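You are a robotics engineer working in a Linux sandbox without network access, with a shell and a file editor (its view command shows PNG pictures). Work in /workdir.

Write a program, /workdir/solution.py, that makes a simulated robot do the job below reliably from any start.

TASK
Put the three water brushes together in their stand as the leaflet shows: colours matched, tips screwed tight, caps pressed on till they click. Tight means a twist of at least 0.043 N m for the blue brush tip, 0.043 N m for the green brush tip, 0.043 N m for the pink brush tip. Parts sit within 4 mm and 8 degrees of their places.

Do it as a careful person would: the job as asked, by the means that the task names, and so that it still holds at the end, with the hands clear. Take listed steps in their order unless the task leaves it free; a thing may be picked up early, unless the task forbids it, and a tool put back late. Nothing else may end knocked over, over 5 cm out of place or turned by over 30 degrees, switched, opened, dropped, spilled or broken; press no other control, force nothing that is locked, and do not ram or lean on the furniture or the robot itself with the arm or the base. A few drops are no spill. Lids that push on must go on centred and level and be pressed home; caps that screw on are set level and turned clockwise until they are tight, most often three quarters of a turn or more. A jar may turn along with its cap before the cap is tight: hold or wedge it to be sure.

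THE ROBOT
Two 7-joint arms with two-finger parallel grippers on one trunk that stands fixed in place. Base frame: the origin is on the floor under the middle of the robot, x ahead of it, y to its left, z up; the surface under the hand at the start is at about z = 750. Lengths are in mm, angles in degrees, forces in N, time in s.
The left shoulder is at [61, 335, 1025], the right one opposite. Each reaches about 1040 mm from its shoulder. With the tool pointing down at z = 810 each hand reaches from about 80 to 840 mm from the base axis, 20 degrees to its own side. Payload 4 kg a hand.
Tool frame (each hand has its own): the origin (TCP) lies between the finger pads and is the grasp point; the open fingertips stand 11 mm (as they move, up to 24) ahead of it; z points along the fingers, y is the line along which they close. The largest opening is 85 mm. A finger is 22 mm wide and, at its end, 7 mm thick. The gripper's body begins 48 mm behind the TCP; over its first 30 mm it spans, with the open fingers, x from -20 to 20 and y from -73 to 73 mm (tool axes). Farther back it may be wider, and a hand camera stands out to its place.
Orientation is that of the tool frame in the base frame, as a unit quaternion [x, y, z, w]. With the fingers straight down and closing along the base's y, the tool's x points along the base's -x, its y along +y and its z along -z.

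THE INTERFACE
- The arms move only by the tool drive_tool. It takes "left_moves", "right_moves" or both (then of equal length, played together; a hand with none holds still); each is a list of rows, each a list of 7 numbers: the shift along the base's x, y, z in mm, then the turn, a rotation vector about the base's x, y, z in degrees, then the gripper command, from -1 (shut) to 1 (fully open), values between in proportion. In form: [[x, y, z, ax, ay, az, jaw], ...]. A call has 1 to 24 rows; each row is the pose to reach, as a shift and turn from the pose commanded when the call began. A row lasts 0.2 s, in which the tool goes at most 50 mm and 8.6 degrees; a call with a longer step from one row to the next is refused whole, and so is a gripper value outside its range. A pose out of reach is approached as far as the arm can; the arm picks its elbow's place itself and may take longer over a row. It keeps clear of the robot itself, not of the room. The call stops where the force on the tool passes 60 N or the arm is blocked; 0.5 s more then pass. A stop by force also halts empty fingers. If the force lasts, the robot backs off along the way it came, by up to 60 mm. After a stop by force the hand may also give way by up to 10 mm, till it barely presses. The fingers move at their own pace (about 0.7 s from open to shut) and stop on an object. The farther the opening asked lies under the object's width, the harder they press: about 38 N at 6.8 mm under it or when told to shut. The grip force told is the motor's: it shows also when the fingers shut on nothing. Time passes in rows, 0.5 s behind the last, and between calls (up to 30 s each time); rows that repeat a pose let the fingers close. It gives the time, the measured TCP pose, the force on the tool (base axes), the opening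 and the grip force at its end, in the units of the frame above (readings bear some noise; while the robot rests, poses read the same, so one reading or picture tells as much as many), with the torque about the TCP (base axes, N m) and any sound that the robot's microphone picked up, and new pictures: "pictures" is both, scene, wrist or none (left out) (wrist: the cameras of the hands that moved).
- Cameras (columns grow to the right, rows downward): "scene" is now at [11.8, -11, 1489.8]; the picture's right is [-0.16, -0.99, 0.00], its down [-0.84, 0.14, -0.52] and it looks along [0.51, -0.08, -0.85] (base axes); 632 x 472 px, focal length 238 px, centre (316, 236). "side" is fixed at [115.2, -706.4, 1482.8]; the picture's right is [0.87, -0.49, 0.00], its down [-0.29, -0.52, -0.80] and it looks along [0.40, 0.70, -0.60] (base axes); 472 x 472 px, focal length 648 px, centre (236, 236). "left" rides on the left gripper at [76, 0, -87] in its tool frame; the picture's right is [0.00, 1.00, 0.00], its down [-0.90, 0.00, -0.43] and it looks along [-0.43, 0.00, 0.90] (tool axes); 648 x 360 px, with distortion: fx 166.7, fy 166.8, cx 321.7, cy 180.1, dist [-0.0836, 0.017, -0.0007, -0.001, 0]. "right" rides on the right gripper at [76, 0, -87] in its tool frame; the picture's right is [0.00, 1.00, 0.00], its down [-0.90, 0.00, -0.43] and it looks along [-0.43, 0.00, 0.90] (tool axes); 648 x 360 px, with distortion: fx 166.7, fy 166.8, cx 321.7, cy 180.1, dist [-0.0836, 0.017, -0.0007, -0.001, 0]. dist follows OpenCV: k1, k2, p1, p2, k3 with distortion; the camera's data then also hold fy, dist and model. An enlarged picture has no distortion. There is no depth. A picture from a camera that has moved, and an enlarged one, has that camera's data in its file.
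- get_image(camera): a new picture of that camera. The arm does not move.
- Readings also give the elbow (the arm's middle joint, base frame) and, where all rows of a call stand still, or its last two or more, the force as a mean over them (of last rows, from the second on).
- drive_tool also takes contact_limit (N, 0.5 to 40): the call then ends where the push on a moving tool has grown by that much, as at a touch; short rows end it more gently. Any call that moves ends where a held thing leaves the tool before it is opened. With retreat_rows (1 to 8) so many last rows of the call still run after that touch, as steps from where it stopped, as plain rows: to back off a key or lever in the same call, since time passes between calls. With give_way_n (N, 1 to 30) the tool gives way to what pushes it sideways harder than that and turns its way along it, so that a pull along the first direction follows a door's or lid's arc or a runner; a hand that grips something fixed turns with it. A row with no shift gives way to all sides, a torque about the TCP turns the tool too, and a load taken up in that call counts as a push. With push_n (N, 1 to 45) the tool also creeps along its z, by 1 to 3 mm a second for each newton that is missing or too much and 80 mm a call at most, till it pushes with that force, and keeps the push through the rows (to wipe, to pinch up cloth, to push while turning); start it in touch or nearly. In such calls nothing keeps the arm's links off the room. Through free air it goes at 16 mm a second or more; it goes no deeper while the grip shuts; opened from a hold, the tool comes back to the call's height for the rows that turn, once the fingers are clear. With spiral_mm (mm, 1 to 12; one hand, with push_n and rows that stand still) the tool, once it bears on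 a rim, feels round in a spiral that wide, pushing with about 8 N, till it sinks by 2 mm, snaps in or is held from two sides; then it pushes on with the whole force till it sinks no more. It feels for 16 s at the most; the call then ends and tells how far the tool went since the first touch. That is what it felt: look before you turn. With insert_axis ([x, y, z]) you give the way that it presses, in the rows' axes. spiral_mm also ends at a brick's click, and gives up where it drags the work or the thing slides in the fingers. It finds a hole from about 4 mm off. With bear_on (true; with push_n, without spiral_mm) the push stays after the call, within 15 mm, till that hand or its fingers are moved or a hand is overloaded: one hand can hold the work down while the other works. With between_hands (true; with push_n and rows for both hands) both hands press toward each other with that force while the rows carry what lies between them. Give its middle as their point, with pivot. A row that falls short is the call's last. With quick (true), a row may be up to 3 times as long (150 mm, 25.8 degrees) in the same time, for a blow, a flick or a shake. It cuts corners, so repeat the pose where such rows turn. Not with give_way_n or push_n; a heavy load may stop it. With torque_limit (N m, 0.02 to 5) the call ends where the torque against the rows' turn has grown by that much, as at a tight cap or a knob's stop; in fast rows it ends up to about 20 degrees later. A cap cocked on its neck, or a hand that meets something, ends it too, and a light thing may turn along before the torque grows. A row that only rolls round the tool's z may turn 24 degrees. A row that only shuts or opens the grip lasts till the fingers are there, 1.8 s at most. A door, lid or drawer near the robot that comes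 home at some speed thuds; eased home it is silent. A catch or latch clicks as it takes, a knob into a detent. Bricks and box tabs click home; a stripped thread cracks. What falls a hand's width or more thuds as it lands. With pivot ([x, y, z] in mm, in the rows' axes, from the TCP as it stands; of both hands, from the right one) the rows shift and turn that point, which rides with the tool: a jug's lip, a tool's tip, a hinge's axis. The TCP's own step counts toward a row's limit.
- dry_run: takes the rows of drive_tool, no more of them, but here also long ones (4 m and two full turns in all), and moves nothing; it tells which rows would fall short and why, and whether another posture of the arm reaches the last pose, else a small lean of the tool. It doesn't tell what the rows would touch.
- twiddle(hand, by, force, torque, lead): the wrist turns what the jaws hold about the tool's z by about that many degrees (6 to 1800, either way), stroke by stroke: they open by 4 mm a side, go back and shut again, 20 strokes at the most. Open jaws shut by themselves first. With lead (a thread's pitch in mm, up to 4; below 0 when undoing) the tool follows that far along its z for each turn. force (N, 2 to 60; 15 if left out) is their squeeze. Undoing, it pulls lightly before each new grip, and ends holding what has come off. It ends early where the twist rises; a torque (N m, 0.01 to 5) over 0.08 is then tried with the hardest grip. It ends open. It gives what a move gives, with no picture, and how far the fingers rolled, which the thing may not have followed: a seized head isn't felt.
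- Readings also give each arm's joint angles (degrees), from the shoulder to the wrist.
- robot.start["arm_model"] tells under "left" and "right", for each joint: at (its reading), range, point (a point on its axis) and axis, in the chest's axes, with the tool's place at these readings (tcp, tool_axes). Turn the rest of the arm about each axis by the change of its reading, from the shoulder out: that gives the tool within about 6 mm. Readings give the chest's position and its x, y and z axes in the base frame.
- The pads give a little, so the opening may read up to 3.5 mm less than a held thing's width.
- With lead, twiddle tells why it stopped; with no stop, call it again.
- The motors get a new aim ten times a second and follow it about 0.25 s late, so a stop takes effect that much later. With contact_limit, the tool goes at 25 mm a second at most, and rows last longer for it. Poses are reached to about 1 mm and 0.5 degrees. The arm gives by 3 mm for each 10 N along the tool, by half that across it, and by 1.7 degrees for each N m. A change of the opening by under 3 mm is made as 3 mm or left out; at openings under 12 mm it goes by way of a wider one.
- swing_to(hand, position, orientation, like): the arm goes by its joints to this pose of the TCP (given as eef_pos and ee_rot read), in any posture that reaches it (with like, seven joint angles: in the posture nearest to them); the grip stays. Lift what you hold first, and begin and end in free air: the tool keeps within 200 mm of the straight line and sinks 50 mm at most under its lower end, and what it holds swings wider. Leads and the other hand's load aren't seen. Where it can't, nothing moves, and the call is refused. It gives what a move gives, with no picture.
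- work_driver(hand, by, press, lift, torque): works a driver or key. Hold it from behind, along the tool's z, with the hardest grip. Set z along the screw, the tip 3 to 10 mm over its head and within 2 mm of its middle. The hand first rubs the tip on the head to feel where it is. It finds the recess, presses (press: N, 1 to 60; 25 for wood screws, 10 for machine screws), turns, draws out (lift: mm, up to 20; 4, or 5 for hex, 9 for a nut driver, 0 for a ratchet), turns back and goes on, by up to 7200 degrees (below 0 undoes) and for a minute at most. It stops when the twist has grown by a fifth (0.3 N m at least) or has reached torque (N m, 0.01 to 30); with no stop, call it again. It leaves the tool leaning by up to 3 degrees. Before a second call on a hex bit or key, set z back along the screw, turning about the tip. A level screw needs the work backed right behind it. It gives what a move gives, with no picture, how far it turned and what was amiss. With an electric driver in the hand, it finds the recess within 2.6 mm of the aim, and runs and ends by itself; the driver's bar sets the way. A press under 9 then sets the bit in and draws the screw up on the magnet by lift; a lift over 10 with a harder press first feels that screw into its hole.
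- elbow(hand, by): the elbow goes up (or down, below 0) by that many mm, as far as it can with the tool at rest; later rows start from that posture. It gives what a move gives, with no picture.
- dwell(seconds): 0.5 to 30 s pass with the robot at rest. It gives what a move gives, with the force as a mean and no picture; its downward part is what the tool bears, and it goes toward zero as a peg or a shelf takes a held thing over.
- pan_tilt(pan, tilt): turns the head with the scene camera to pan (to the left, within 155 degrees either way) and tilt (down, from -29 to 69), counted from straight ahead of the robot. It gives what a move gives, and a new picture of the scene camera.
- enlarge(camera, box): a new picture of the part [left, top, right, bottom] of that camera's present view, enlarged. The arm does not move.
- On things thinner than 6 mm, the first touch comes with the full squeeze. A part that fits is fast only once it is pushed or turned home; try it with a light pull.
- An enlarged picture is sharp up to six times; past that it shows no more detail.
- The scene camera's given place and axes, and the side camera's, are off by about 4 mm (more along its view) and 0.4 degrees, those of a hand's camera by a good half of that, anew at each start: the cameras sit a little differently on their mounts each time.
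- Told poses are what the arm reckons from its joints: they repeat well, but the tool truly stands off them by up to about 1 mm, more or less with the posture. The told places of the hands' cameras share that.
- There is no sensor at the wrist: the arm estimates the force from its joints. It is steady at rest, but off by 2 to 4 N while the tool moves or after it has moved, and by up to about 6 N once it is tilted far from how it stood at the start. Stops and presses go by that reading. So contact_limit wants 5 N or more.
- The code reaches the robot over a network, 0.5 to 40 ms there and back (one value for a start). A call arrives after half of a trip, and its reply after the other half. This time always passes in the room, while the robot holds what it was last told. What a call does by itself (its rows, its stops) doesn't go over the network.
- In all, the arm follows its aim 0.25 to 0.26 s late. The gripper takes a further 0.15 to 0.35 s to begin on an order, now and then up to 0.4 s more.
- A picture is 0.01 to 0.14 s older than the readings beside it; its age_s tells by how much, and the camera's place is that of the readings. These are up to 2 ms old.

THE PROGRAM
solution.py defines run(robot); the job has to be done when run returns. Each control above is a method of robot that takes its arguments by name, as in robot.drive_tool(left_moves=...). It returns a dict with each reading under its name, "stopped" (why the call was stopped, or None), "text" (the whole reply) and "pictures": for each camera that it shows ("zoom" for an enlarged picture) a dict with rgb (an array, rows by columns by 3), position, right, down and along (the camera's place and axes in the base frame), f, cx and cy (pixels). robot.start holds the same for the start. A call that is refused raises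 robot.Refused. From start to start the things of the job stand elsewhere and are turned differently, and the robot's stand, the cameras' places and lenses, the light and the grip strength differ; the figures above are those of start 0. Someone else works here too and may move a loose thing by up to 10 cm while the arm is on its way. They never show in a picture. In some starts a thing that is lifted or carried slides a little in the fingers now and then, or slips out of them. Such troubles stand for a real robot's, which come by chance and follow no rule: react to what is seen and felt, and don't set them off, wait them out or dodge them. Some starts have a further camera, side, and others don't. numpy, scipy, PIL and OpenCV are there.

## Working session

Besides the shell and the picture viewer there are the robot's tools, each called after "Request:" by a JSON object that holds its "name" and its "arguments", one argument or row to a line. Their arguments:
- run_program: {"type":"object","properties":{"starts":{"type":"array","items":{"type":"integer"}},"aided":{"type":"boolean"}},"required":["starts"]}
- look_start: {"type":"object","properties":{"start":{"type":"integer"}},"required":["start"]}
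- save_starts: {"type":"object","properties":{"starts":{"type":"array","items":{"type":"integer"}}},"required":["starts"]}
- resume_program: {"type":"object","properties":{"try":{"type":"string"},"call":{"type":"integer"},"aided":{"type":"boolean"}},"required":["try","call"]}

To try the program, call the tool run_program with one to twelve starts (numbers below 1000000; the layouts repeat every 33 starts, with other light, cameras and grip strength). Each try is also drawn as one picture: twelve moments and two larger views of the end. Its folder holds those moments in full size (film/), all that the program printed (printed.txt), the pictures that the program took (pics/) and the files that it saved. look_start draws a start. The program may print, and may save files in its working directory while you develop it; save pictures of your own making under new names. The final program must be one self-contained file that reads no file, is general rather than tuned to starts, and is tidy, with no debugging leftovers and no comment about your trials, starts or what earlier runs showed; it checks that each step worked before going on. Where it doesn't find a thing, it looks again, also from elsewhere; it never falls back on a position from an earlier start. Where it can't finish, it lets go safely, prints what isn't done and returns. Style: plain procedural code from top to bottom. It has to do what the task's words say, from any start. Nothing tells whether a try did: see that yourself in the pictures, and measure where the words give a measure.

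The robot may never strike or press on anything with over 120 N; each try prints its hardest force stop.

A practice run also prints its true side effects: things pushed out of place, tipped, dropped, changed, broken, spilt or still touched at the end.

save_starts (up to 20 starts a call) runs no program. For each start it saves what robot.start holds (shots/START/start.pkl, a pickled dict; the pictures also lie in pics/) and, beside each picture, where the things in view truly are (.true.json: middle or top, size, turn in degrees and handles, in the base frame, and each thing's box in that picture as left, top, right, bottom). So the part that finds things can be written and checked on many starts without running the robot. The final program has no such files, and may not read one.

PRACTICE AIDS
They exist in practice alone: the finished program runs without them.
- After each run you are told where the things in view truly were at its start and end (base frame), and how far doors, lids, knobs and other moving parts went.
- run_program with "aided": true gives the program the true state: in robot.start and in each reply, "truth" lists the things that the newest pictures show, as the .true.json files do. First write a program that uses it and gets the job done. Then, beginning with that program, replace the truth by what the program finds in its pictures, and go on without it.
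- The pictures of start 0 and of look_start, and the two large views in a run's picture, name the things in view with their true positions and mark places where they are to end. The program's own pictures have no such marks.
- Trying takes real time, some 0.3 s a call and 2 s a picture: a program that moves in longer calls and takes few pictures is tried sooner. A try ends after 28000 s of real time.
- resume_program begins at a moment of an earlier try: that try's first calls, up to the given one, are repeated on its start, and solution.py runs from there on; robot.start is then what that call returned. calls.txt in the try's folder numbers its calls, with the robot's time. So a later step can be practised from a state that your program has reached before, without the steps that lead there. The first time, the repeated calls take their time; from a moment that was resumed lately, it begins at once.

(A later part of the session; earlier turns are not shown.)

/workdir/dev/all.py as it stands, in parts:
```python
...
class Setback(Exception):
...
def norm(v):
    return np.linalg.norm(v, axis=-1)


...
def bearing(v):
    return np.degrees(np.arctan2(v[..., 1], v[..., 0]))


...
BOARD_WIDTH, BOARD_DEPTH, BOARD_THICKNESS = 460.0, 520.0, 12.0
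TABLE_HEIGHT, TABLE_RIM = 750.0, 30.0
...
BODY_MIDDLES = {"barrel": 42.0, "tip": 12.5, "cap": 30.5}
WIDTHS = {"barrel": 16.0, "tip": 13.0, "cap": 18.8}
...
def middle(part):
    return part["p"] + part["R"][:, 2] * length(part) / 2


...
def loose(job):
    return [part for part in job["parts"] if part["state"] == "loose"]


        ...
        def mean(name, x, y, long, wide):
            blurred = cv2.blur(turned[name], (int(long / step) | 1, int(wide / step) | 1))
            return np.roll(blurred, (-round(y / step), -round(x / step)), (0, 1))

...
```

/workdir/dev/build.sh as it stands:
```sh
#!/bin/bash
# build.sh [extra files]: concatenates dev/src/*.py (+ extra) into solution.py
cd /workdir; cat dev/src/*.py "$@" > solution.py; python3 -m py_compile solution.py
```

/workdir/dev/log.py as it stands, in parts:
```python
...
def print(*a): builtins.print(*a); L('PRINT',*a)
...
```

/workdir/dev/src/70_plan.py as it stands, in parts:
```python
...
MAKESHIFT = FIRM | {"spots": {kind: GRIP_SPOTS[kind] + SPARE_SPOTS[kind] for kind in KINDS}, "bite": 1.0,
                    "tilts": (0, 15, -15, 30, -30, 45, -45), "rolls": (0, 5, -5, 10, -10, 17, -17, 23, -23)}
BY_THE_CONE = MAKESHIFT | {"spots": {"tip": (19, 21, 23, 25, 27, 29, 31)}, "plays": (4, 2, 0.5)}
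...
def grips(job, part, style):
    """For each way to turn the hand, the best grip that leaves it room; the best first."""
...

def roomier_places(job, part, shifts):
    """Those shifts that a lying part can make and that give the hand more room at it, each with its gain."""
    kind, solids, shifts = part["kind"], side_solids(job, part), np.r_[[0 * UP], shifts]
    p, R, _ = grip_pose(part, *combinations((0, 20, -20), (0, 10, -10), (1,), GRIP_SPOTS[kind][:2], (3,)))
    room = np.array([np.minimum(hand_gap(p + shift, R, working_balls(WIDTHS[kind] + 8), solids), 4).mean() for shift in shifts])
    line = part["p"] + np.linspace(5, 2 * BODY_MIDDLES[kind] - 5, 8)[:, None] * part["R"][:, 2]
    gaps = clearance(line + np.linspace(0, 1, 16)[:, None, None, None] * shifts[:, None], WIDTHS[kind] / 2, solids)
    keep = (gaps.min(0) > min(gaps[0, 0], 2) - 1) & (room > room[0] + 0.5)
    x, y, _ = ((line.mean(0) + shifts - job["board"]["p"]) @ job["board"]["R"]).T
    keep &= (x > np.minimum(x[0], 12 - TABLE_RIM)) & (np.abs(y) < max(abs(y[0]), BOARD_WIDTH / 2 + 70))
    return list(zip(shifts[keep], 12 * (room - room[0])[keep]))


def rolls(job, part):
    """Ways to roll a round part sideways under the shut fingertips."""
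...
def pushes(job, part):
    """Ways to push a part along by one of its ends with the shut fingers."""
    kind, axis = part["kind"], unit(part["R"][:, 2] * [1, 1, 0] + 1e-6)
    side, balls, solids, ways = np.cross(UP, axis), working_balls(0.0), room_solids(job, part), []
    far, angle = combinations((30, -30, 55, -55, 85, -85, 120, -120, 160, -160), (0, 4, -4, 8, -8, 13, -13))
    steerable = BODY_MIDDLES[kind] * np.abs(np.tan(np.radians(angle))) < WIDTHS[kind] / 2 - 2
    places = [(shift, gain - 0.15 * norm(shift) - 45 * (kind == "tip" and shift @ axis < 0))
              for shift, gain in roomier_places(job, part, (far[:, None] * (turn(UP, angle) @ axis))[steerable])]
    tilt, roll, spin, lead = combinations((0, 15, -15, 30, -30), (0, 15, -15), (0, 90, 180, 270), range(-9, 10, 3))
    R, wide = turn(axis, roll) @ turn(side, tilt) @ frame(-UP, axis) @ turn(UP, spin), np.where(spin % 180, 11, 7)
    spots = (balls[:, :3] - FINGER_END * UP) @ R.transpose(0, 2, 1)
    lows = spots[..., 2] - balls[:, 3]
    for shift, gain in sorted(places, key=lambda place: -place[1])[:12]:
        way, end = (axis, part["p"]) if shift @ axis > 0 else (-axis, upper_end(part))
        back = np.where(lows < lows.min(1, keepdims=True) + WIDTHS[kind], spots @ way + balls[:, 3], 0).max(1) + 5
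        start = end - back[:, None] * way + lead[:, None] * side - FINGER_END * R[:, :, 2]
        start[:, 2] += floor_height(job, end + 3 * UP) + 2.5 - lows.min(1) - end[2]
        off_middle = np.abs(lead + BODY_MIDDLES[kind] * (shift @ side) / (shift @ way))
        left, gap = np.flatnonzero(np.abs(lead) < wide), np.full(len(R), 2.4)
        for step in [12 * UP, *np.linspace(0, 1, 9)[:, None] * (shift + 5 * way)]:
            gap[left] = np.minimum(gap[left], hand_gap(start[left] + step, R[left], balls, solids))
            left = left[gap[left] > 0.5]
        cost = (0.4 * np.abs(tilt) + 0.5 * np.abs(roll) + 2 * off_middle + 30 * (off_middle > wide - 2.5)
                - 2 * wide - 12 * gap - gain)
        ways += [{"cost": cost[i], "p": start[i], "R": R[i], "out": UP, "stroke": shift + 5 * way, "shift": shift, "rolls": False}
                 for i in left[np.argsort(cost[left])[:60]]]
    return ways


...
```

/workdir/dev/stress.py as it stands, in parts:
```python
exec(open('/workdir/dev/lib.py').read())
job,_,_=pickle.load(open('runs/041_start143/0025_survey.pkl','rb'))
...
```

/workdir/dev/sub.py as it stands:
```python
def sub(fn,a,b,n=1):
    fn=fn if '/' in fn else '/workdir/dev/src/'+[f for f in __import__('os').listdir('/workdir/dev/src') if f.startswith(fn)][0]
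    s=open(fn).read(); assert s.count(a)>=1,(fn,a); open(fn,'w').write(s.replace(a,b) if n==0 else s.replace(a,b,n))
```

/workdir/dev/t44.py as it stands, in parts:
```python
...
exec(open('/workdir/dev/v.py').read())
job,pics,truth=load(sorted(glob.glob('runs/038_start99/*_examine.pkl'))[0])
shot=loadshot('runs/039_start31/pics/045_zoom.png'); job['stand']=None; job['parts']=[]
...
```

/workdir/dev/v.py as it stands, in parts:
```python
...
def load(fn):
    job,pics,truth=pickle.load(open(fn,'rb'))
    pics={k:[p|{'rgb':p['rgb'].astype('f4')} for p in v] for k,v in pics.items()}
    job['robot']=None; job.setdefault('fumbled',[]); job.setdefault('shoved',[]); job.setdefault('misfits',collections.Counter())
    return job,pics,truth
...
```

```bash
cd /workdir && python3 - <<'E'
exec(open('/workdir/dev/sub.py').read())
sub('70','''def roomier_places(job, part, shifts):''','''def stay_on_table(job, part, shifts):
    """Which shifts keep a part's body well inside the table's edges, even if it strays by a tenth of its way."""
    body = (part["p"] + BODY_MIDDLES[part["kind"]] * part["R"][:, 2] - job["board"]["p"]) @ job["board"]["R"]
    x, y, _ = (body + shifts @ job["board"]["R"]).T
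    return (x - 0.1 * norm(shifts) > min(body[0], 12 - TABLE_RIM)) & (np.abs(y) < max(abs(body[1]), BOARD_WIDTH / 2 + 70))


def roomier_places(job, part, shifts):''')
sub('70','''    keep = (gaps.min(0) > min(gaps[0, 0], 2) - 1) & (room > room[0] + 0.5)
    x, y, _ = ((line.mean(0) + shifts - job["board"]["p"]) @ job["board"]["R"]).T
    keep &= (x > np.minimum(x[0], 12 - TABLE_RIM)) & (np.abs(y) < max(abs(y[0]), BOARD_WIDTH / 2 + 70))
''','''    keep = (gaps.min(0) > min(gaps[0, 0], 2) - 1) & (room > room[0] + 0.5) & stay_on_table(job, part, shifts)
''')
sub('70','''< WIDTHS[kind] / 2 - 2
''','''< WIDTHS[kind] / 2 - 2
    steerable &= stay_on_table(job, part, far[:, None] * axis)
''')
E
cat > /tmp/t.py <<'E'
exec(open('/workdir/dev/lib.py').read())
import re
# replay every shove planned so far with the new rule
for f in sorted(glob.glob('runs/04[0167]*/log.txt')+glob.glob('runs/03[4-8]*/log.txt')):
    for l in open(f):
        m=re.search(r"c(\d+)\s+plan shove (.*?) (\[.*?\]) (.*)",l)
        if not m: continue
        fs=[x for x in sorted(glob.glob(f[:-7]+'*_examine.pkl')) if int(os.path.basename(x)[:4])<=int(m.group(1))]
        job,_,_=pickle.load(open(fs[-1],'rb')); job.setdefault('shoved',[])
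        at=np.array(m.group(3)[1:-1].split(),float); part=min(loose(job),key=lambda p:norm(middle(p)-at))
        if ((middle(part)-job['board']['p'])@job['board']['R'])[0]>10: continue
        W=rolls(job,part)+pushes(job,part); w=min(W,key=lambda w:w['cost']) if W else None
        G=grips(job,part,MAKESHIFT); C=grips(job,part,BY_THE_CONE) if part['kind']=='tip' else []
        print(f[5:-8],m.group(1),m.group(2),int(bearing(part['R'][:,2]@job['board']['R'])),re.sub(r'\s+',' ',m.group(4))[8:48],'=>',w and (w['rolls'],w['shift'].round()),len(G),len(C),flush=True)
E
python3 /tmp/t.py; python3 dev/stress.py 60 corner rim 2>&1 | sed 's/np.float64//g; s/array//g' | cut -c1-220
```

```text
034_start77 357 green tip -100  'push', array([-40.7, 37. , -0. ]), arr => (False, array([-34.,  43.,  -0.])) 0 26
040_start110 369 green tip -111  'push', array([-32.5, 44.4, -0. ]), arr => (False, array([-32.,  44.,  -0.])) 0 34
041_start143 373 green tip -106 , 'push', array([-36.6, 41.1, -0. ]), ar => (False, array([-37.,  41.,  -0.])) 0 0
046_start176 552 green tip -95 , 'push', array([-19. , 23.2, -0. ]), ar => (False, array([-19.,  23.,  -0.])) 59 0
046_start209 377 green tip -108  'push', array([-35.2, 42.2, -0. ]), arr => (False, array([-35.,  42.,  -0.])) 0 0
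047_start205 50 blue tip 113  'roll', array([-3.7, -1.6, 0. ]), array => (True, array([-4., -2.,  0.])) 0 33
047_start205 150 green tip 122 , 'push', array([ 18.4, -51.8, -0. ]), a => (False, array([ 18., -52.,  -0.])) 12 74
047_start205 167 green tip 146 , 'roll', array([ -8.3, -12.5, 0. ]), ar => (True, array([ -8., -13.,   0.])) 74 24
047_start205 301 blue tip -104 , 'push', array([ 1.2, 55. , -0. ]), arr => (False, array([ 1., 55., -0.])) 0 0
047_start205 393 green tip -118  'roll', array([-3.5, 1.9, -0. ]), array => (True, array([-4.,  2., -0.])) 12 74
047_start205 528 blue tip -114  'roll', array([-3.6, 1.6, -0. ]), array => (True, array([-4.,  2., -0.])) 0 36
047_start218 46 blue tip 114  'roll', array([-3.6, -1.7, 0. ]), array => None 0 20
047_start218 125 pink tip -107  'push', array([ -2.2, -29.9, 0. ]), arr => None 15 14
047_start218 191 blue tip 103 , 'push', array([ 0.7, -55. , -0. ]), ar => (False, array([  1., -55.,  -0.])) 0 0
047_start218 358 blue tip 108 , 'roll', array([-3.8, -1.3, 0. ]), arra => None 0 0
047_start227 53 green tip 113  'push', array([ 10.3, -54. , -0. ]), ar => (False, array([ 10., -54.,  -0.])) 0 26
047_start227 142 blue tip 116 , 'roll', array([-3.6, -1.8, 0. ]), arra => (True, array([-4., -2.,  0.])) 0 12
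047_start227 162 blue tip 116  'push', array([ 12.7, -53.5, -0. ]), ar => (False, array([ 13., -54.,  -0.])) 0 24
047_start227 240 green tip 101 , 'push', array([ 2., 160., 0.]), array( => (True, array([-4., -1.,  0.])) 4 0
047_start96 50 blue tip 121  'roll', array([-3.4, -2.1, 0. ]), array => (True, array([-3., -2.,  0.])) 0 13
047_start96 138 green tip -123  'push', array([19. , 51.6, -0. ]), arra => (False, array([19., 52., -0.])) 0 26
047_start96 230 pink tip -114  => None 0 8
047_start96 273 blue tip -115  'push', array([11.9, 53.7, -0. ]), arra => (False, array([12., 54., -0.])) 0 4
047_start96 344 green tip 114  'roll', array([-3.7, -1.6, 0. ]), array => (True, array([-4., -2.,  0.])) 0 4
047_start96 473 blue tip -115  'roll', array([-3.6, 1.7, -0. ]), array => (True, array([-4.,  2., -0.])) 0 4
047_start96 493 blue tip -116  => None 0 26
047_start96 521 blue tip -115  => None 0 21
corner {'good': 49, 'none+nibpush': 1, 'weak+roll': 4, 'weak+cone+roll': 3, 'none+cone+nibpush': 1, 'none+cone+push': 1, 'weak+push': 1}
rim {'none+cone+roll': 5, 'good': 41, 'weak+roll': 8, 'none+roll': 3, 'weak+cone+roll': 3}
```

```bash
cd /workdir && sed -i 's/min(body\[0\], 12 - TABLE_RIM)/min(body[0], 10 - TABLE_RIM)/' dev/src/70_plan.py && python3 /tmp/t.py | grep -E "218|227|96 (230|493)"; dev/build.sh dev/log.py dev/exp14.py
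```

```text
047_start218 46 blue tip 114  'roll', array([-3.6, -1.7, 0. ]), array => (True, array([-4., -2.,  0.])) 0 20
047_start218 125 pink tip -107  'push', array([ -2.2, -29.9, 0. ]), arr => (True, array([-4.,  1., -0.])) 15 14
047_start218 191 blue tip 103 , 'push', array([ 0.7, -55. , -0. ]), ar => (False, array([  1., -55.,  -0.])) 0 0
047_start218 358 blue tip 108 , 'roll', array([-3.8, -1.3, 0. ]), arra => (True, array([-4., -1.,  0.])) 0 0
047_start227 53 green tip 113  'push', array([ 10.3, -54. , -0. ]), ar => (False, array([ 10., -54.,  -0.])) 0 26
047_start227 142 blue tip 116 , 'roll', array([-3.6, -1.8, 0. ]), arra => (True, array([-6., -3.,  0.])) 0 12
047_start227 162 blue tip 116  'push', array([ 12.7, -53.5, -0. ]), ar => (False, array([ 13., -54.,  -0.])) 0 24
047_start227 240 green tip 101 , 'push', array([ 2., 160., 0.]), array( => (True, array([-4., -1.,  0.])) 4 0
047_start96 230 pink tip -114  => (True, array([-4.,  2., -0.])) 0 8
047_start96 493 blue tip -116  => None 0 26
```

Request:
{"name": "run_program", "arguments": {
  "starts": [227,219,229,204],
  "aided": true
}}

```text
start 227: the program ran to its end; ended at 512 s after 307 calls; force stops 0; side effects: none; picture: runs/048_start227/film.png
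truly, at the start (base frame, mm): water brush stand middle [470.0, 50.0, 780.0], turned -90.0 degrees; blue brush barrel middle [345.0, 46.0, 770.0], turned 89.0 degrees; green brush barrel middle [395.0, 46.0, 770.0], turned 89.0 degrees; pink brush barrel middle [295.0, 46.0, 770.0], turned 89.0 degrees; blue brush tip middle [326.0, 147.0, 769.0], turned -20.0 degrees; water brush cap middle [355.0, -176.0, 771.0], turned -106.0 degrees; green brush tip middle [265.0, -5.0, 769.0], turned -44.0 degrees; water brush cap middle [470.0, -107.0, 771.0], turned -93.0 degrees; pink brush tip middle [461.0, 218.0, 768.0], turned -163.0 degrees; water brush cap middle [257.0, 48.0, 771.0], turned 137.0 degrees; leaflet middle [672.0, 50.0, 895.0], turned -90.0 degrees; water brush drawing board middle [515.0, 50.0, 762.0], turned -90.0 degrees
truly, at the end (base frame, mm): water brush stand middle [470.0, 50.0, 780.0], turned -90.0 degrees; blue brush barrel middle [345.0, 46.0, 770.0], turned 89.0 degrees; green brush barrel middle [395.0, 46.0, 770.0], turned 89.0 degrees; pink brush barrel middle [295.0, 46.0, 770.0], turned 89.0 degrees; blue brush tip middle [373.0, 170.0, 769.0], turned 150.0 degrees; water brush cap middle [355.0, -176.0, 771.0], turned -106.0 degrees; green brush tip middle [293.0, 167.0, 769.0], turned -124.0 degrees; water brush cap middle [470.0, -107.0, 771.0], turned -93.0 degrees; pink brush tip middle [466.0, 219.0, 767.0], turned -106.0 degrees; water brush cap middle [257.0, 48.0, 771.0], turned 137.0 degrees
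place: no grip to place.
placed green [ -14.  -210.9   -6. ] (array([  -5.6, -230.6,   -5. ]), 112)
 -> 0 setbacks 1 shoves [  60.4 -140.4    7. ]
place: no grip to place.
place: the left arm was stopped on its way: stopped (left hand): the held thing left the tool; the commanded pose is now the measured one.
placed green [-14.1 116.1  -6. ] (array([-10.2,  96.8,  -4.5]), 108)
 -> 0 setbacks 1 shoves [ 40.9 118.7   7. ]
place: the fingers missed the pink tip.
placed blue [-16.5  46.1  -6. ] (array([-7.7, 64.6, -5.5]), -120)
 -> 0 setbacks 1 shoves [120.9 121.3   7. ]
robot time 512, cpu 60, calls 307

start 219: the program ran to its end; ended at 428 s after 250 calls; force stops 0; side effects: none; picture: runs/048_start219/film.png
truly, at the start (base frame, mm): water brush stand middle [420.0, 200.0, 780.0], turned -90.0 degrees; blue brush barrel middle [295.0, 195.0, 770.0], turned 89.0 degrees; green brush barrel middle [345.0, 195.0, 770.0], turned 89.0 degrees; pink brush barrel middle [245.0, 195.0, 770.0], turned 89.0 degrees; blue brush tip middle [303.0, 326.0, 769.0], turned -13.0 degrees; water brush cap middle [304.0, 96.0, 771.0], turned -157.0 degrees; green brush tip middle [259.0, 71.0, 767.0], turned -78.0 degrees; water brush cap middle [473.0, 24.0, 771.0], turned 105.0 degrees; pink brush tip middle [235.0, 304.0, 767.0], turned -138.0 degrees; water brush cap middle [331.0, 24.0, 771.0], turned -97.0 degrees; water brush drawing board middle [465.0, 200.0, 762.0], turned -90.0 degrees; leaflet middle [622.0, 200.0, 895.0], turned -90.0 degrees
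truly, at the end (base frame, mm): water brush stand middle [420.0, 200.0, 780.0], turned -90.0 degrees; blue brush barrel middle [295.0, 196.0, 770.0], turned 89.0 degrees; green brush barrel middle [345.0, 196.0, 770.0], turned 89.0 degrees; pink brush barrel middle [245.0, 196.0, 770.0], turned 89.0 degrees; blue brush tip middle [303.0, 320.0, 769.0], turned 122.0 degrees; water brush cap middle [304.0, 96.0, 771.0], turned -157.0 degrees; green brush tip middle [259.0, 71.0, 767.0], turned -78.0 degrees; water brush cap middle [473.0, 24.0, 771.0], turned 105.0 degrees; pink brush tip middle [234.0, 310.0, 767.0], turned -38.0 degrees; water brush cap middle [331.0, 24.0, 771.0], turned -97.0 degrees
placed blue [-15.4  54.2  -6. ] (array([-10. ,  71.8,  -5.4]), -112)
 -> 0 setbacks 1 shoves [ 99.7 119.    7. ]
place: no grip to place.
place: the right arm was stopped on its way: stopped (right hand): the held thing left the tool; the commanded pose is now the measured one.
placed blue [ -10.8 -218.8   -6. ] (array([  -6.1, -237.2,   -3.9]), 105)
 -> 0 setbacks 1 shoves [ 99.7 120.    7. ]
place: no grip to place.
place: no grip to place.
place: the right hand did not get where it should: out of reach.
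robot time 428, cpu 56, calls 250

start 229: the program ran to its end; ended at 416 s after 229 calls; force stops 0; side effects: none; picture: runs/048_start229/film.png
truly, at the start (base frame, mm): water brush stand middle [420.0, 200.0, 780.0], turned -90.0 degrees; blue brush barrel middle [295.0, 195.0, 770.0], turned 89.0 degrees; green brush barrel middle [345.0, 195.0, 770.0], turned 89.0 degrees; pink brush barrel middle [245.0, 195.0, 770.0], turned 89.0 degrees; blue brush tip middle [282.0, 88.0, 769.0], turned -133.0 degrees; water brush cap middle [492.0, 140.0, 771.0], turned -149.0 degrees; green brush tip middle [268.0, 431.0, 769.0], turned 166.0 degrees; water brush cap middle [496.0, 202.0, 771.0], turned 124.0 degrees; pink brush tip middle [331.0, 312.0, 767.0], turned -39.0 degrees; water brush cap middle [488.0, 101.0, 771.0], turned 43.0 degrees; leaflet middle [622.0, 200.0, 895.0], turned -90.0 degrees; water brush drawing board middle [465.0, 200.0, 762.0], turned -90.0 degrees
truly, at the end (base frame, mm): water brush stand middle [420.0, 200.0, 780.0], turned -90.0 degrees; blue brush barrel middle [295.0, 196.0, 770.0], turned 89.0 degrees; green brush barrel middle [345.0, 196.0, 770.0], turned 89.0 degrees; pink brush barrel middle [245.0, 196.0, 770.0], turned 89.0 degrees; blue brush tip middle [332.0, 111.0, 769.0], turned -126.0 degrees; water brush cap middle [492.0, 140.0, 771.0], turned -149.0 degrees; green brush tip middle [244.0, 79.0, 769.0], turned -122.0 degrees; water brush cap middle [496.0, 202.0, 771.0], turned 124.0 degrees; pink brush tip middle [330.0, 256.0, 767.0], turned -17.0 degrees; water brush cap middle [488.0, 101.0, 771.0], turned 43.0 degrees
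place: the fingers missed the blue tip.
placed green [ -18.1 -212.6   -5.8] (array([  -7.2, -230.7,   -4.9]), 122)
 -> 0 setbacks 1 shoves [ 39.8 120.4   7.2]
place: no grip to place.
place: no grip to place.
placed green [-18.2 -44.6  -5.8] (array([ -7.7, -62.1,  -5. ]), 122)
 -> 0 setbacks 1 shoves [  39.9 -121.6    7.2]
place: the left arm was stopped on its way: stopped (left hand): the held thing left the tool; the commanded pose is now the measured one.
place: no grip to place.
robot time 416, cpu 64, calls 229

start 204: the program ran to its end; ended at 734 s after 440 calls; force stops 0; side effects: none; picture: runs/048_start204/film.png
truly, at the start (base frame, mm): water brush stand middle [470.0, 0.0, 780.0], turned -90.0 degrees; blue brush barrel middle [345.0, -4.0, 770.0], turned 89.0 degrees; green brush barrel middle [395.0, -4.0, 770.0], turned 89.0 degrees; pink brush barrel middle [295.0, -4.0, 770.0], turned 89.0 degrees; blue brush tip middle [375.0, 153.0, 769.0], turned 6.0 degrees; water brush cap middle [310.0, -102.0, 771.0], turned 67.0 degrees; green brush tip middle [347.0, -103.0, 767.0], turned -89.0 degrees; water brush cap middle [537.0, -152.0, 771.0], turned -62.0 degrees; pink brush tip middle [268.0, 122.0, 767.0], turned 164.0 degrees; water brush cap middle [400.0, -122.0, 771.0], turned -114.0 degrees; leaflet middle [672.0, 0.0, 895.0], turned -90.0 degrees; water brush drawing board middle [515.0, 0.0, 762.0], turned -90.0 degrees
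truly, at the end (base frame, mm): water brush stand middle [470.0, 0.0, 780.0], turned -90.0 degrees; blue brush barrel middle [345.0, -4.0, 770.0], turned 89.0 degrees; green brush barrel middle [395.0, -4.0, 770.0], turned 89.0 degrees; pink brush barrel middle [295.0, -4.0, 770.0], turned 89.0 degrees; blue brush tip middle [297.0, 140.0, 781.0], turned -123.0 degrees; water brush cap middle [310.0, -102.0, 771.0], turned 67.0 degrees; green brush tip middle [347.0, -103.0, 767.0], turned -89.0 degrees; water brush cap middle [537.0, -152.0, 771.0], turned -62.0 degrees; pink brush tip middle [292.0, 137.0, 769.0], turned -95.0 degrees; water brush cap middle [400.0, -122.0, 771.0], turned -114.0 degrees
placed blue [-17.1 -65.6  -4.8] (array([ -7.9, -81.7,  -6.1]), 118)
 -> 0 setbacks 1 shoves [ 98.6 142.6   8.2]
place: no grip to place.
placed pink [ -17.  -137.6   -5.8] (array([  -9.3, -158.6,   -3.8]), 109)
get: the fingers have no room at the pink tip.
get: the fingers have no room at the pink tip.
 -> 2 setbacks 3 shoves [39.6 99.5  6.2]
placed blue [-15.5 209.4  -4.8] (array([ -8.3, 225.9,   0.9]), -115)
 -> 0 setbacks 1 shoves [117.6 139.6   8.2]
place: no grip to place.
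place: the right arm was stopped on its way: stopped (right hand): the held thing left the tool; the commanded pose is now the measured one.
placed blue [-18.5 177.4  -4.8] (array([-11.7, 159.5,  -6.2]), 112)
get: the fingers met something over the blue tip.
get: the fingers met something over the blue tip.
 -> 2 setbacks 1 shoves [ 39.6 140.5  20.2]
robot time 734, cpu 72, calls 440
```

```bash
cd /workdir; dev/build.sh dev/log.py && cp -r dev/src /tmp/src_049 && tail -3 solution.py | cut -c1-100
```

```text
    try: _run(Spy(robot))
    except Exception: L(traceback.format_exc()); raise
    builtins.print('robot time %.0f, cpu %.0f, calls %d'%(G['job']['now']['time_s'],time.process_tim
```

Request:
{"name": "run_program", "arguments": {
  "starts": [176,242,224,225,210,206,213,200,201,215,217,208],
  "aided": true
}}

```text
start 176: the program ran to its end; ended at 1181 s after 695 calls; force stops 0; side effects: none; picture: runs/049_start176/film.png
truly, at the start (base frame, mm): water brush stand middle [704.0, 50.0, 780.0], turned -50.0 degrees; blue brush barrel middle [601.0, -42.0, 770.0], turned 135.0 degrees; green brush barrel middle [636.0, -7.0, 770.0], turned 135.0 degrees; pink brush barrel middle [565.0, -77.0, 770.0], turned 135.0 degrees; blue brush tip middle [745.0, 105.0, 769.0], turned -36.0 degrees; water brush cap middle [828.0, -41.0, 771.0], turned -27.0 degrees; green brush tip middle [373.0, 36.0, 755.0], turned -114.0 degrees; water brush cap middle [713.0, -59.0, 771.0], turned 178.0 degrees; pink brush tip middle [434.0, 17.0, 768.0], turned 131.0 degrees; water brush cap middle [517.0, 35.0, 771.0], turned -149.0 degrees; water brush drawing board middle [718.0, 81.0, 762.0], turned -45.0 degrees
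truly, at the end (base frame, mm): water brush stand middle [702.0, 48.0, 780.0], turned -51.0 degrees; blue brush barrel middle [661.0, 99.0, 818.0], turned 36.0 degrees; green brush barrel middle [701.0, 48.0, 818.0], turned 39.0 degrees; pink brush barrel middle [743.0, -3.0, 818.0], turned 38.0 degrees; blue brush tip middle [661.0, 99.0, 879.0], turned 113.0 degrees; water brush cap middle [743.0, -3.0, 884.0], turned 158.0 degrees; green brush tip middle [701.0, 48.0, 881.0], turned -77.0 degrees; water brush cap middle [701.0, 48.0, 884.0], turned 133.0 degrees; pink brush tip middle [743.0, -3.0, 883.0], turned -98.0 degrees; water brush cap middle [661.0, 99.0, 884.0], turned 10.0 degrees
The tip of the green brush: the right arm was stopped on its way: stopped (right hand): the held thing left the tool; the commanded pose is now the measured one.
The cap of the pink brush: the cap is not where it was seen.
All three brushes are together.
robot time 1181, cpu 99, calls 695

start 242: the program crashed; ended at 441 s after 227 calls; force stops 0; side effects: none; picture: runs/049_start242/film.png
truly, at the start (base frame, mm): water brush stand middle [704.0, 50.0, 780.0], turned -50.0 degrees; blue brush barrel middle [601.0, -42.0, 770.0], turned 135.0 degrees; green brush barrel middle [636.0, -7.0, 770.0], turned 135.0 degrees; pink brush barrel middle [565.0, -77.0, 770.0], turned 135.0 degrees; blue brush tip middle [745.0, 105.0, 769.0], turned -36.0 degrees; water brush cap middle [828.0, -41.0, 771.0], turned -27.0 degrees; green brush tip middle [373.0, 36.0, 755.0], turned -114.0 degrees; water brush cap middle [713.0, -59.0, 771.0], turned 178.0 degrees; pink brush tip middle [434.0, 17.0, 768.0], turned 131.0 degrees; water brush cap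 middle [517.0, 35.0, 771.0], turned -149.0 degrees; water brush drawing board middle [718.0, 81.0, 762.0], turned -45.0 degrees
truly, at the end (base frame, mm): water brush stand middle [703.0, 50.0, 780.0], turned -50.0 degrees; blue brush barrel middle [661.0, 99.0, 818.0], turned 39.0 degrees; green brush barrel middle [703.0, 51.0, 818.0], turned 40.0 degrees; pink brush barrel middle [746.0, 1.0, 818.0], turned 40.0 degrees; blue brush tip middle [661.0, 99.0, 879.0], turned -80.0 degrees; water brush cap middle [828.0, -41.0, 771.0], turned -27.0 degrees; green brush tip middle [373.0, 36.0, 755.0], turned -114.0 degrees; water brush cap middle [713.0, -59.0, 771.0], turned 178.0 degrees; pink brush tip middle [435.0, 18.0, 767.0], turned 78.0 degrees; water brush cap middle [570.0, 61.0, 771.0], turned -157.0 degrees; water brush drawing board middle [718.0, 81.0, 762.0], turned -45.0 degrees; leaflet middle [829.0, 192.0, 895.0], turned -45.0 degrees
Traceback (most recent call last):
  File "solution.py", line 2373, in run
    try: _run(Spy(robot))
         ~~~~^^^^^^^^^^^^
  File "solution.py", line 2285, in run
    attempt(job, "The %s of the %s brush" % step, do_step, *step, tries[step] > 0)
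    ~~~~~~~^^^^^^^^^^^^^^^^^^^^^^^^^^^^^^^^^^^^^^^^^^^^^^^^^^^^^^^^^^^^^^^^^^^^^^^
  File "solution.py", line 2203, in attempt
    step(job, *arguments)
    ~~~~^^^^^^^^^^^^^^^^^
  File "solution.py", line 2322, in g
    try: r=f(*a,**k)
           ~^^^^^^^^
  File "solution.py", line 2250, in do_step
    hand = fetch(job, kind, brush)
  File "solution.py", line 2239, in fetch
    return take(job, part, plan, picture)
  File "solution.py", line 2322, in g
    try: r=f(*a,**k)
           ~^^^^^^^^
  File "solution.py", line 1762, in take
    grip = revised_grip(second_look(job, part, plan, picture), part, plan)
                        ~~~~~~~~~~~^^^^^^^^^^^^^^^^^^^^^^^^^^
  File "solution.py", line 1753, in second_look
    local = fit_around(job, part, trusted([picture], 1.0) + pictures)
  File "solution.py", line 2327, in g
    after(r,*a,**k); return r
    ~~~~~^^^^^^^^^^
  File "solution.py", line 2338, in <lambda>
    wrap('fit_around',lambda r,job,p,pics: len(pics)>1 and L(' second look',name_of(p),'%.2f'%p['match'],err(p),G['shifts'][viewpoint(pics[0])]))
                                                                                                                ~~~~~~~~~~~^^^^^^^^^^^^^^^^^^^^
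KeyError: ('left', 424.8)

start 224: the program ran to its end; ended at 1054 s after 500 calls; force stops 0; side effects: none; picture: runs/049_start224/film.png
truly, at the start (base frame, mm): water brush stand middle [446.0, -6.0, 780.0], turned -88.0 degrees; blue brush barrel middle [295.0, 45.0, 770.0], turned 91.0 degrees; green brush barrel middle [345.0, 45.0, 770.0], turned 91.0 degrees; pink brush barrel middle [245.0, 45.0, 770.0], turned 91.0 degrees; blue brush tip middle [327.0, 216.0, 769.0], turned -167.0 degrees; water brush cap middle [249.0, -131.0, 771.0], turned -70.0 degrees; green brush tip middle [217.0, -3.0, 768.0], turned -77.0 degrees; water brush cap middle [339.0, -70.0, 771.0], turned 119.0 degrees; pink brush tip middle [192.0, 266.0, 755.0], turned 138.0 degrees; water brush cap middle [243.0, -82.0, 771.0], turned 139.0 degrees; leaflet middle [622.0, 50.0, 895.0], turned -90.0 degrees; water brush drawing board middle [465.0, 50.0, 762.0], turned -90.0 degrees
truly, at the end (base frame, mm): water brush stand middle [446.0, -6.0, 780.0], turned -88.0 degrees; blue brush barrel middle [443.0, 59.0, 818.0], turned -90.0 degrees; green brush barrel middle [446.0, -6.0, 818.0], turned -89.0 degrees; pink brush barrel middle [448.0, -71.0, 818.0], turned 91.0 degrees; blue brush tip middle [443.0, 59.0, 879.0], turned 57.0 degrees; water brush cap middle [448.0, -71.0, 884.0], turned 137.0 degrees; green brush tip middle [446.0, -6.0, 881.0], turned -132.0 degrees; water brush cap middle [446.0, -6.0, 884.0], turned 75.0 degrees; pink brush tip middle [448.0, -71.0, 883.0], turned -149.0 degrees; water brush cap middle [443.0, 59.0, 884.0], turned 22.0 degrees
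The cap of the pink brush: no free way for the left arm.
All three brushes are together.
robot time 1054, cpu 79, calls 500

start 225: the program ran to its end; ended at 1044 s after 488 calls; force stops 0; side effects: none; picture: runs/049_start225/film.png
truly, at the start (base frame, mm): water brush stand middle [420.0, 50.0, 780.0], turned -90.0 degrees; blue brush barrel middle [295.0, 45.0, 770.0], turned 89.0 degrees; green brush barrel middle [345.0, 45.0, 770.0], turned 89.0 degrees; pink brush barrel middle [245.0, 45.0, 770.0], turned 89.0 degrees; blue brush tip middle [330.0, 154.0, 769.0], turned 163.0 degrees; water brush cap middle [259.0, 174.0, 771.0], turned 128.0 degrees; green brush tip middle [193.0, 125.0, 755.0], turned 121.0 degrees; water brush cap middle [500.0, -29.0, 771.0], turned 142.0 degrees; pink brush tip middle [497.0, 40.0, 768.0], turned 119.0 degrees; water brush cap middle [216.0, -97.0, 771.0], turned -43.0 degrees; leaflet middle [622.0, 50.0, 895.0], turned -90.0 degrees; water brush drawing board middle [465.0, 50.0, 762.0], turned -90.0 degrees
truly, at the end (base frame, mm): water brush stand middle [420.0, 50.0, 780.0], turned -90.0 degrees; blue brush barrel middle [420.0, 115.0, 818.0], turned -94.0 degrees; green brush barrel middle [420.0, 50.0, 818.0], turned 88.0 degrees; pink brush barrel middle [420.0, -15.0, 818.0], turned -1.0 degrees; blue brush tip middle [420.0, 115.0, 879.0], turned -18.0 degrees; water brush cap middle [420.0, 115.0, 884.0], turned -30.0 degrees; green brush tip middle [420.0, 50.0, 881.0], turned 146.0 degrees; water brush cap middle [420.0, 50.0, 884.0], turned 105.0 degrees; pink brush tip middle [420.0, -15.0, 883.0], turned -78.0 degrees; water brush cap middle [420.0, -15.0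, 884.0], turned 136.0 degrees
All three brushes are together.
robot time 1044, cpu 81, calls 488

start 210: the program ran to its end; ended at 987 s after 476 calls; force stops 0; side effects: none; picture: runs/049_start210/film.png
truly, at the start (base frame, mm): water brush stand middle [470.0, 0.0, 780.0], turned -90.0 degrees; blue brush barrel middle [345.0, -4.0, 770.0], turned 89.0 degrees; green brush barrel middle [395.0, -4.0, 770.0], turned 89.0 degrees; pink brush barrel middle [295.0, -4.0, 770.0], turned 89.0 degrees; blue brush tip middle [361.0, 137.0, 769.0], turned 97.0 degrees; water brush cap middle [312.0, -170.0, 771.0], turned 61.0 degrees; green brush tip middle [276.0, -89.0, 767.0], turned 119.0 degrees; water brush cap middle [473.0, -153.0, 771.0], turned 132.0 degrees; pink brush tip middle [537.0, 242.0, 755.0], turned 50.0 degrees; water brush cap middle [267.0, -207.0, 771.0], turned -96.0 degrees; leaflet middle [672.0, 0.0, 895.0], turned -90.0 degrees; water brush drawing board middle [515.0, 0.0, 762.0], turned -90.0 degrees
truly, at the end (base frame, mm): water brush stand middle [470.0, 0.0, 780.0], turned -90.0 degrees; blue brush barrel middle [470.0, 65.0, 818.0], turned -90.0 degrees; green brush barrel middle [470.0, 0.0, 818.0], turned 88.0 degrees; pink brush barrel middle [470.0, -65.0, 818.0], turned -4.0 degrees; blue brush tip middle [470.0, 65.0, 879.0], turned -44.0 degrees; water brush cap middle [470.0, 65.0, 884.0], turned 44.0 degrees; green brush tip middle [470.0, 0.0, 881.0], turned -76.0 degrees; water brush cap middle [470.0, 0.0, 884.0], turned 74.0 degrees; pink brush tip middle [470.0, -65.0, 883.0], turned -48.0 degrees; water brush cap middle [470.0, -65.0, 884.0], turned 133.0 degrees
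All three brushes are together.
robot time 986, cpu 75, calls 476

start 206: the program ran to its end; ended at 1000 s after 500 calls; force stops 0; side effects: none; picture: runs/049_start206/film.png
truly, at the start (base frame, mm): water brush stand middle [470.0, 200.0, 780.0], turned -90.0 degrees; blue brush barrel middle [345.0, 196.0, 770.0], turned 89.0 degrees; green brush barrel middle [395.0, 196.0, 770.0], turned 89.0 degrees; pink brush barrel middle [295.0, 196.0, 770.0], turned 89.0 degrees; blue brush tip middle [427.0, 333.0, 769.0], turned -9.0 degrees; water brush cap middle [551.0, 106.0, 771.0], turned 150.0 degrees; green brush tip middle [377.0, 390.0, 768.0], turned -103.0 degrees; water brush cap middle [355.0, 117.0, 771.0], turned -89.0 degrees; pink brush tip middle [472.0, 443.0, 755.0], turned 136.0 degrees; water brush cap middle [258.0, 235.0, 771.0], turned 16.0 degrees; water brush drawing board middle [515.0, 200.0, 762.0], turned -90.0 degrees; leaflet middle [672.0, 200.0, 895.0], turned -90.0 degrees
truly, at the end (base frame, mm): water brush stand middle [480.0, 141.0, 780.0], turned -90.0 degrees; blue brush barrel middle [480.0, 206.0, 818.0], turned -90.0 degrees; green brush barrel middle [479.0, 141.0, 818.0], turned -93.0 degrees; pink brush barrel middle [479.0, 75.0, 818.0], turned 88.0 degrees; blue brush tip middle [480.0, 206.0, 879.0], turned 75.0 degrees; water brush cap middle [479.0, 141.0, 884.0], turned 96.0 degrees; green brush tip middle [479.0, 141.0, 881.0], turned -78.0 degrees; water brush cap middle [480.0, 206.0, 884.0], turned -12.0 degrees; pink brush tip middle [479.0, 75.0, 883.0], turned -107.0 degrees; water brush cap middle [479.0, 75.0, 884.0], turned 164.0 degrees
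All three brushes are together.
robot time 1000, cpu 88, calls 496

start 213: the program ran to its end; ended at 1148 s after 588 calls; force stops 0; side effects: none; picture: runs/049_start213/film.png
truly, at the start (base frame, mm): water brush stand middle [614.0, -7.0, 780.0], turned 93.0 degrees; blue brush barrel middle [445.0, -4.0, 770.0], turned 92.0 degrees; green brush barrel middle [495.0, -4.0, 770.0], turned 92.0 degrees; pink brush barrel middle [395.0, -4.0, 770.0], turned 92.0 degrees; blue brush tip middle [367.0, 209.0, 769.0], turned -75.0 degrees; water brush cap middle [376.0, -264.0, 759.0], turned 38.0 degrees; green brush tip middle [572.0, 259.0, 756.0], turned 104.0 degrees; water brush cap middle [668.0, -244.0, 759.0], turned -91.0 degrees; pink brush tip middle [574.0, 139.0, 767.0], turned -92.0 degrees; water brush cap middle [588.0, -225.0, 771.0], turned -54.0 degrees; water brush drawing board middle [615.0, 0.0, 762.0], turned -90.0 degrees; leaflet middle [772.0, 0.0, 895.0], turned -90.0 degrees
truly, at the end (base frame, mm): water brush stand middle [614.0, -7.0, 780.0], turned 93.0 degrees; blue brush barrel middle [617.0, -72.0, 818.0], turned 90.0 degrees; green brush barrel middle [614.0, -7.0, 818.0], turned -88.0 degrees; pink brush barrel middle [610.0, 58.0, 818.0], turned -88.0 degrees; blue brush tip middle [617.0, -72.0, 879.0], turned -91.0 degrees; water brush cap middle [610.0, 58.0, 884.0], turned -23.0 degrees; green brush tip middle [614.0, -7.0, 881.0], turned 32.0 degrees; water brush cap middle [617.0, -72.0, 884.0], turned -143.0 degrees; pink brush tip middle [610.0, 58.0, 883.0], turned 76.0 degrees; water brush cap middle [614.0, -7.0, 884.0], turned -178.0 degrees
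The tip of the green brush: the right hand did not get where it should: stopped in row 3 (right hand): the held thing left the tool; the commanded pose is now the measured one.
The tip of the green brush: the left arm was stopped on its way: stopped (left hand): the held thing left the tool; the commanded pose is now the measured one.
The tip of the green brush: the fingers have no room at the green tip.
All three brushes are together.
robot time 1148, cpu 100, calls 588

start 200: the program ran to its end; ended at 955 s after 475 calls; force stops 0; side effects: none; picture: runs/049_start200/film.png
truly, at the start (base frame, mm): water brush stand middle [439.0, 3.0, 780.0], turned 84.0 degrees; blue brush barrel middle [295.0, 46.0, 770.0], turned 90.0 degrees; green brush barrel middle [345.0, 46.0, 770.0], turned 90.0 degrees; pink brush barrel middle [245.0, 46.0, 770.0], turned 90.0 degrees; blue brush tip middle [245.0, 148.0, 769.0], turned -153.0 degrees; water brush cap middle [312.0, -99.0, 771.0], turned 174.0 degrees; green brush tip middle [285.0, 144.0, 767.0], turned 18.0 degrees; water brush cap middle [487.0, -149.0, 771.0], turned -42.0 degrees; pink brush tip middle [425.0, 190.0, 767.0], turned 38.0 degrees; water brush cap middle [362.0, -212.0, 759.0], turned 131.0 degrees; leaflet middle [622.0, 50.0, 895.0], turned -90.0 degrees; water brush drawing board middle [465.0, 50.0, 762.0], turned -90.0 degrees
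truly, at the end (base frame, mm): water brush stand middle [440.0, 3.0, 780.0], turned 84.0 degrees; blue brush barrel middle [433.0, -62.0, 818.0], turned -8.0 degrees; green brush barrel middle [440.0, 3.0, 818.0], turned -97.0 degrees; pink brush barrel middle [447.0, 68.0, 818.0], turned -98.0 degrees; blue brush tip middle [433.0, -62.0, 879.0], turned -170.0 degrees; water brush cap middle [433.0, -62.0, 884.0], turned -120.0 degrees; green brush tip middle [440.0, 3.0, 881.0], turned -154.0 degrees; water brush cap middle [440.0, 3.0, 884.0], turned 69.0 degrees; pink brush tip middle [447.0, 68.0, 883.0], turned 83.0 degrees; water brush cap middle [447.0, 68.0, 884.0], turned 124.0 degrees
All three brushes are together.
robot time 955, cpu 74, calls 475

start 201: the program ran to its end; ended at 1027 s after 529 calls; force stops 0; side effects: none; picture: runs/049_start201/film.png
truly, at the start (base frame, mm): water brush stand middle [450.0, 167.0, 780.0], turned 95.0 degrees; blue brush barrel middle [295.0, 146.0, 770.0], turned 91.0 degrees; green brush barrel middle [345.0, 146.0, 770.0], turned 91.0 degrees; pink brush barrel middle [245.0, 146.0, 770.0], turned 91.0 degrees; blue brush tip middle [449.0, 320.0, 769.0], turned 34.0 degrees; water brush cap middle [454.0, -25.0, 771.0], turned 98.0 degrees; green brush tip middle [373.0, 182.0, 767.0], turned -67.0 degrees; water brush cap middle [251.0, -29.0, 771.0], turned -20.0 degrees; pink brush tip middle [248.0, 257.0, 767.0], turned 134.0 degrees; water brush cap middle [547.0, -124.0, 759.0], turned -36.0 degrees; leaflet middle [622.0, 150.0, 895.0], turned -90.0 degrees; water brush drawing board middle [465.0, 150.0, 762.0], turned -90.0 degrees
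truly, at the end (base frame, mm): water brush stand middle [450.0, 167.0, 780.0], turned 95.0 degrees; blue brush barrel middle [456.0, 103.0, 818.0], turned 94.0 degrees; green brush barrel middle [450.0, 167.0, 818.0], turned -86.0 degrees; pink brush barrel middle [444.0, 232.0, 818.0], turned -86.0 degrees; blue brush tip middle [456.0, 103.0, 879.0], turned 63.0 degrees; water brush cap middle [450.0, 167.0, 884.0], turned 78.0 degrees; green brush tip middle [450.0, 167.0, 881.0], turned 49.0 degrees; water brush cap middle [444.0, 232.0, 884.0], turned 8.0 degrees; pink brush tip middle [444.0, 232.0, 883.0], turned -167.0 degrees; water brush cap middle [456.0, 103.0, 884.0], turned 129.0 degrees
The barrel of the pink brush: the left hand did not get where it should: stopped in row 3 (left hand): the held thing left the tool; the commanded pose is now the measured one.
The tip of the blue brush: the fingers missed the blue tip.
The cap of the blue brush: the right arm was stopped on its way: stopped (right hand): the held thing left the tool; the commanded pose is now the measured one.
All three brushes are together.
robot time 1028, cpu 98, calls 525

start 215: the program ran to its end; ended at 935 s after 435 calls; force stops 0; side effects: none; picture: runs/049_start215/film.png
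truly, at the start (base frame, mm): water brush stand middle [470.0, 50.0, 780.0], turned -90.0 degrees; blue brush barrel middle [345.0, 46.0, 770.0], turned 89.0 degrees; green brush barrel middle [395.0, 46.0, 770.0], turned 89.0 degrees; pink brush barrel middle [295.0, 46.0, 770.0], turned 89.0 degrees; blue brush tip middle [298.0, 278.0, 769.0], turned -151.0 degrees; water brush cap middle [342.0, 182.0, 771.0], turned -55.0 degrees; green brush tip middle [294.0, 150.0, 767.0], turned 115.0 degrees; water brush cap middle [487.0, -160.0, 771.0], turned -32.0 degrees; pink brush tip middle [507.0, 246.0, 767.0], turned 179.0 degrees; water brush cap middle [521.0, -206.0, 759.0], turned -84.0 degrees; leaflet middle [672.0, 50.0, 895.0], turned -90.0 degrees; water brush drawing board middle [515.0, 50.0, 762.0], turned -90.0 degrees
truly, at the end (base frame, mm): water brush stand middle [470.0, 50.0, 780.0], turned -90.0 degrees; blue brush barrel middle [470.0, 115.0, 818.0], turned -93.0 degrees; green brush barrel middle [470.0, 50.0, 818.0], turned -91.0 degrees; pink brush barrel middle [470.0, -15.0, 818.0], turned 89.0 degrees; blue brush tip middle [470.0, 115.0, 879.0], turned 131.0 degrees; water brush cap middle [470.0, 50.0, 884.0], turned 179.0 degrees; green brush tip middle [470.0, 50.0, 881.0], turned 150.0 degrees; water brush cap middle [470.0, 115.0, 884.0], turned -163.0 degrees; pink brush tip middle [470.0, -15.0, 883.0], turned 57.0 degrees; water brush cap middle [470.0, -15.0, 884.0], turned -61.0 degrees
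All three brushes are together.
robot time 935, cpu 68, calls 435

start 217: the program ran to its end; ended at 898 s after 453 calls; force stops 0; side effects: none; picture: runs/049_start217/film.png
truly, at the start (base frame, mm): water brush stand middle [476.0, -66.0, 780.0], turned 172.0 degrees; blue brush barrel middle [445.0, 46.0, 770.0], turned 84.0 degrees; green brush barrel middle [495.0, 46.0, 770.0], turned 84.0 degrees; pink brush barrel middle [395.0, 46.0, 770.0], turned 84.0 degrees; blue brush tip middle [534.0, 326.0, 756.0], turned -70.0 degrees; water brush cap middle [440.0, -219.0, 759.0], turned 91.0 degrees; green brush tip middle [495.0, 208.0, 767.0], turned 160.0 degrees; water brush cap middle [466.0, -160.0, 771.0], turned -150.0 degrees; pink brush tip middle [537.0, 261.0, 767.0], turned -9.0 degrees; water brush cap middle [639.0, -209.0, 759.0], turned 68.0 degrees; water brush drawing board middle [615.0, 50.0, 762.0], turned -90.0 degrees; leaflet middle [772.0, 50.0, 895.0], turned -90.0 degrees
truly, at the end (base frame, mm): water brush stand middle [476.0, -66.0, 780.0], turned 172.0 degrees; blue brush barrel middle [541.0, -75.0, 818.0], turned -100.0 degrees; green brush barrel middle [476.0, -66.0, 818.0], turned -100.0 degrees; pink brush barrel middle [412.0, -57.0, 818.0], turned -100.0 degrees; blue brush tip middle [541.0, -75.0, 879.0], turned 63.0 degrees; water brush cap middle [541.0, -75.0, 884.0], turned -12.0 degrees; green brush tip middle [476.0, -66.0, 881.0], turned 49.0 degrees; water brush cap middle [476.0, -66.0, 884.0], turned -172.0 degrees; pink brush tip middle [412.0, -57.0, 883.0], turned 80.0 degrees; water brush cap middle [412.0, -57.0, 884.0], turned -131.0 degrees
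All three brushes are together.
robot time 898, cpu 69, calls 453

start 208: the program ran to its end; ended at 960 s after 460 calls; force stops 0; side effects: none; picture: runs/049_start208/film.png
truly, at the start (base frame, mm): water brush stand middle [545.0, 180.0, 780.0], turned -99.0 degrees; blue brush barrel middle [395.0, 145.0, 770.0], turned 91.0 degrees; green brush barrel middle [445.0, 145.0, 770.0], turned 91.0 degrees; pink brush barrel middle [345.0, 145.0, 770.0], turned 91.0 degrees; blue brush tip middle [340.0, 383.0, 769.0], turned -13.0 degrees; water brush cap middle [513.0, -139.0, 759.0], turned -97.0 degrees; green brush tip middle [459.0, 304.0, 767.0], turned 160.0 degrees; water brush cap middle [574.0, -23.0, 771.0], turned 52.0 degrees; pink brush tip middle [586.0, 361.0, 767.0], turned 139.0 degrees; water brush cap middle [310.0, 149.0, 771.0], turned 45.0 degrees; water brush drawing board middle [565.0, 150.0, 762.0], turned -90.0 degrees; leaflet middle [722.0, 150.0, 895.0], turned -90.0 degrees
truly, at the end (base frame, mm): water brush stand middle [545.0, 180.0, 780.0], turned -99.0 degrees; blue brush barrel middle [555.0, 244.0, 818.0], turned -101.0 degrees; green brush barrel middle [545.0, 180.0, 818.0], turned -100.0 degrees; pink brush barrel middle [534.0, 116.0, 818.0], turned 79.0 degrees; blue brush tip middle [555.0, 244.0, 879.0], turned 109.0 degrees; water brush cap middle [534.0, 116.0, 884.0], turned -87.0 degrees; green brush tip middle [545.0, 180.0, 881.0], turned -71.0 degrees; water brush cap middle [545.0, 180.0, 884.0], turned 81.0 degrees; pink brush tip middle [534.0, 116.0, 883.0], turned -135.0 degrees; water brush cap middle [555.0, 244.0, 884.0], turned -8.0 degrees
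All three brushes are together.
robot time 960, cpu 69, calls 459
```

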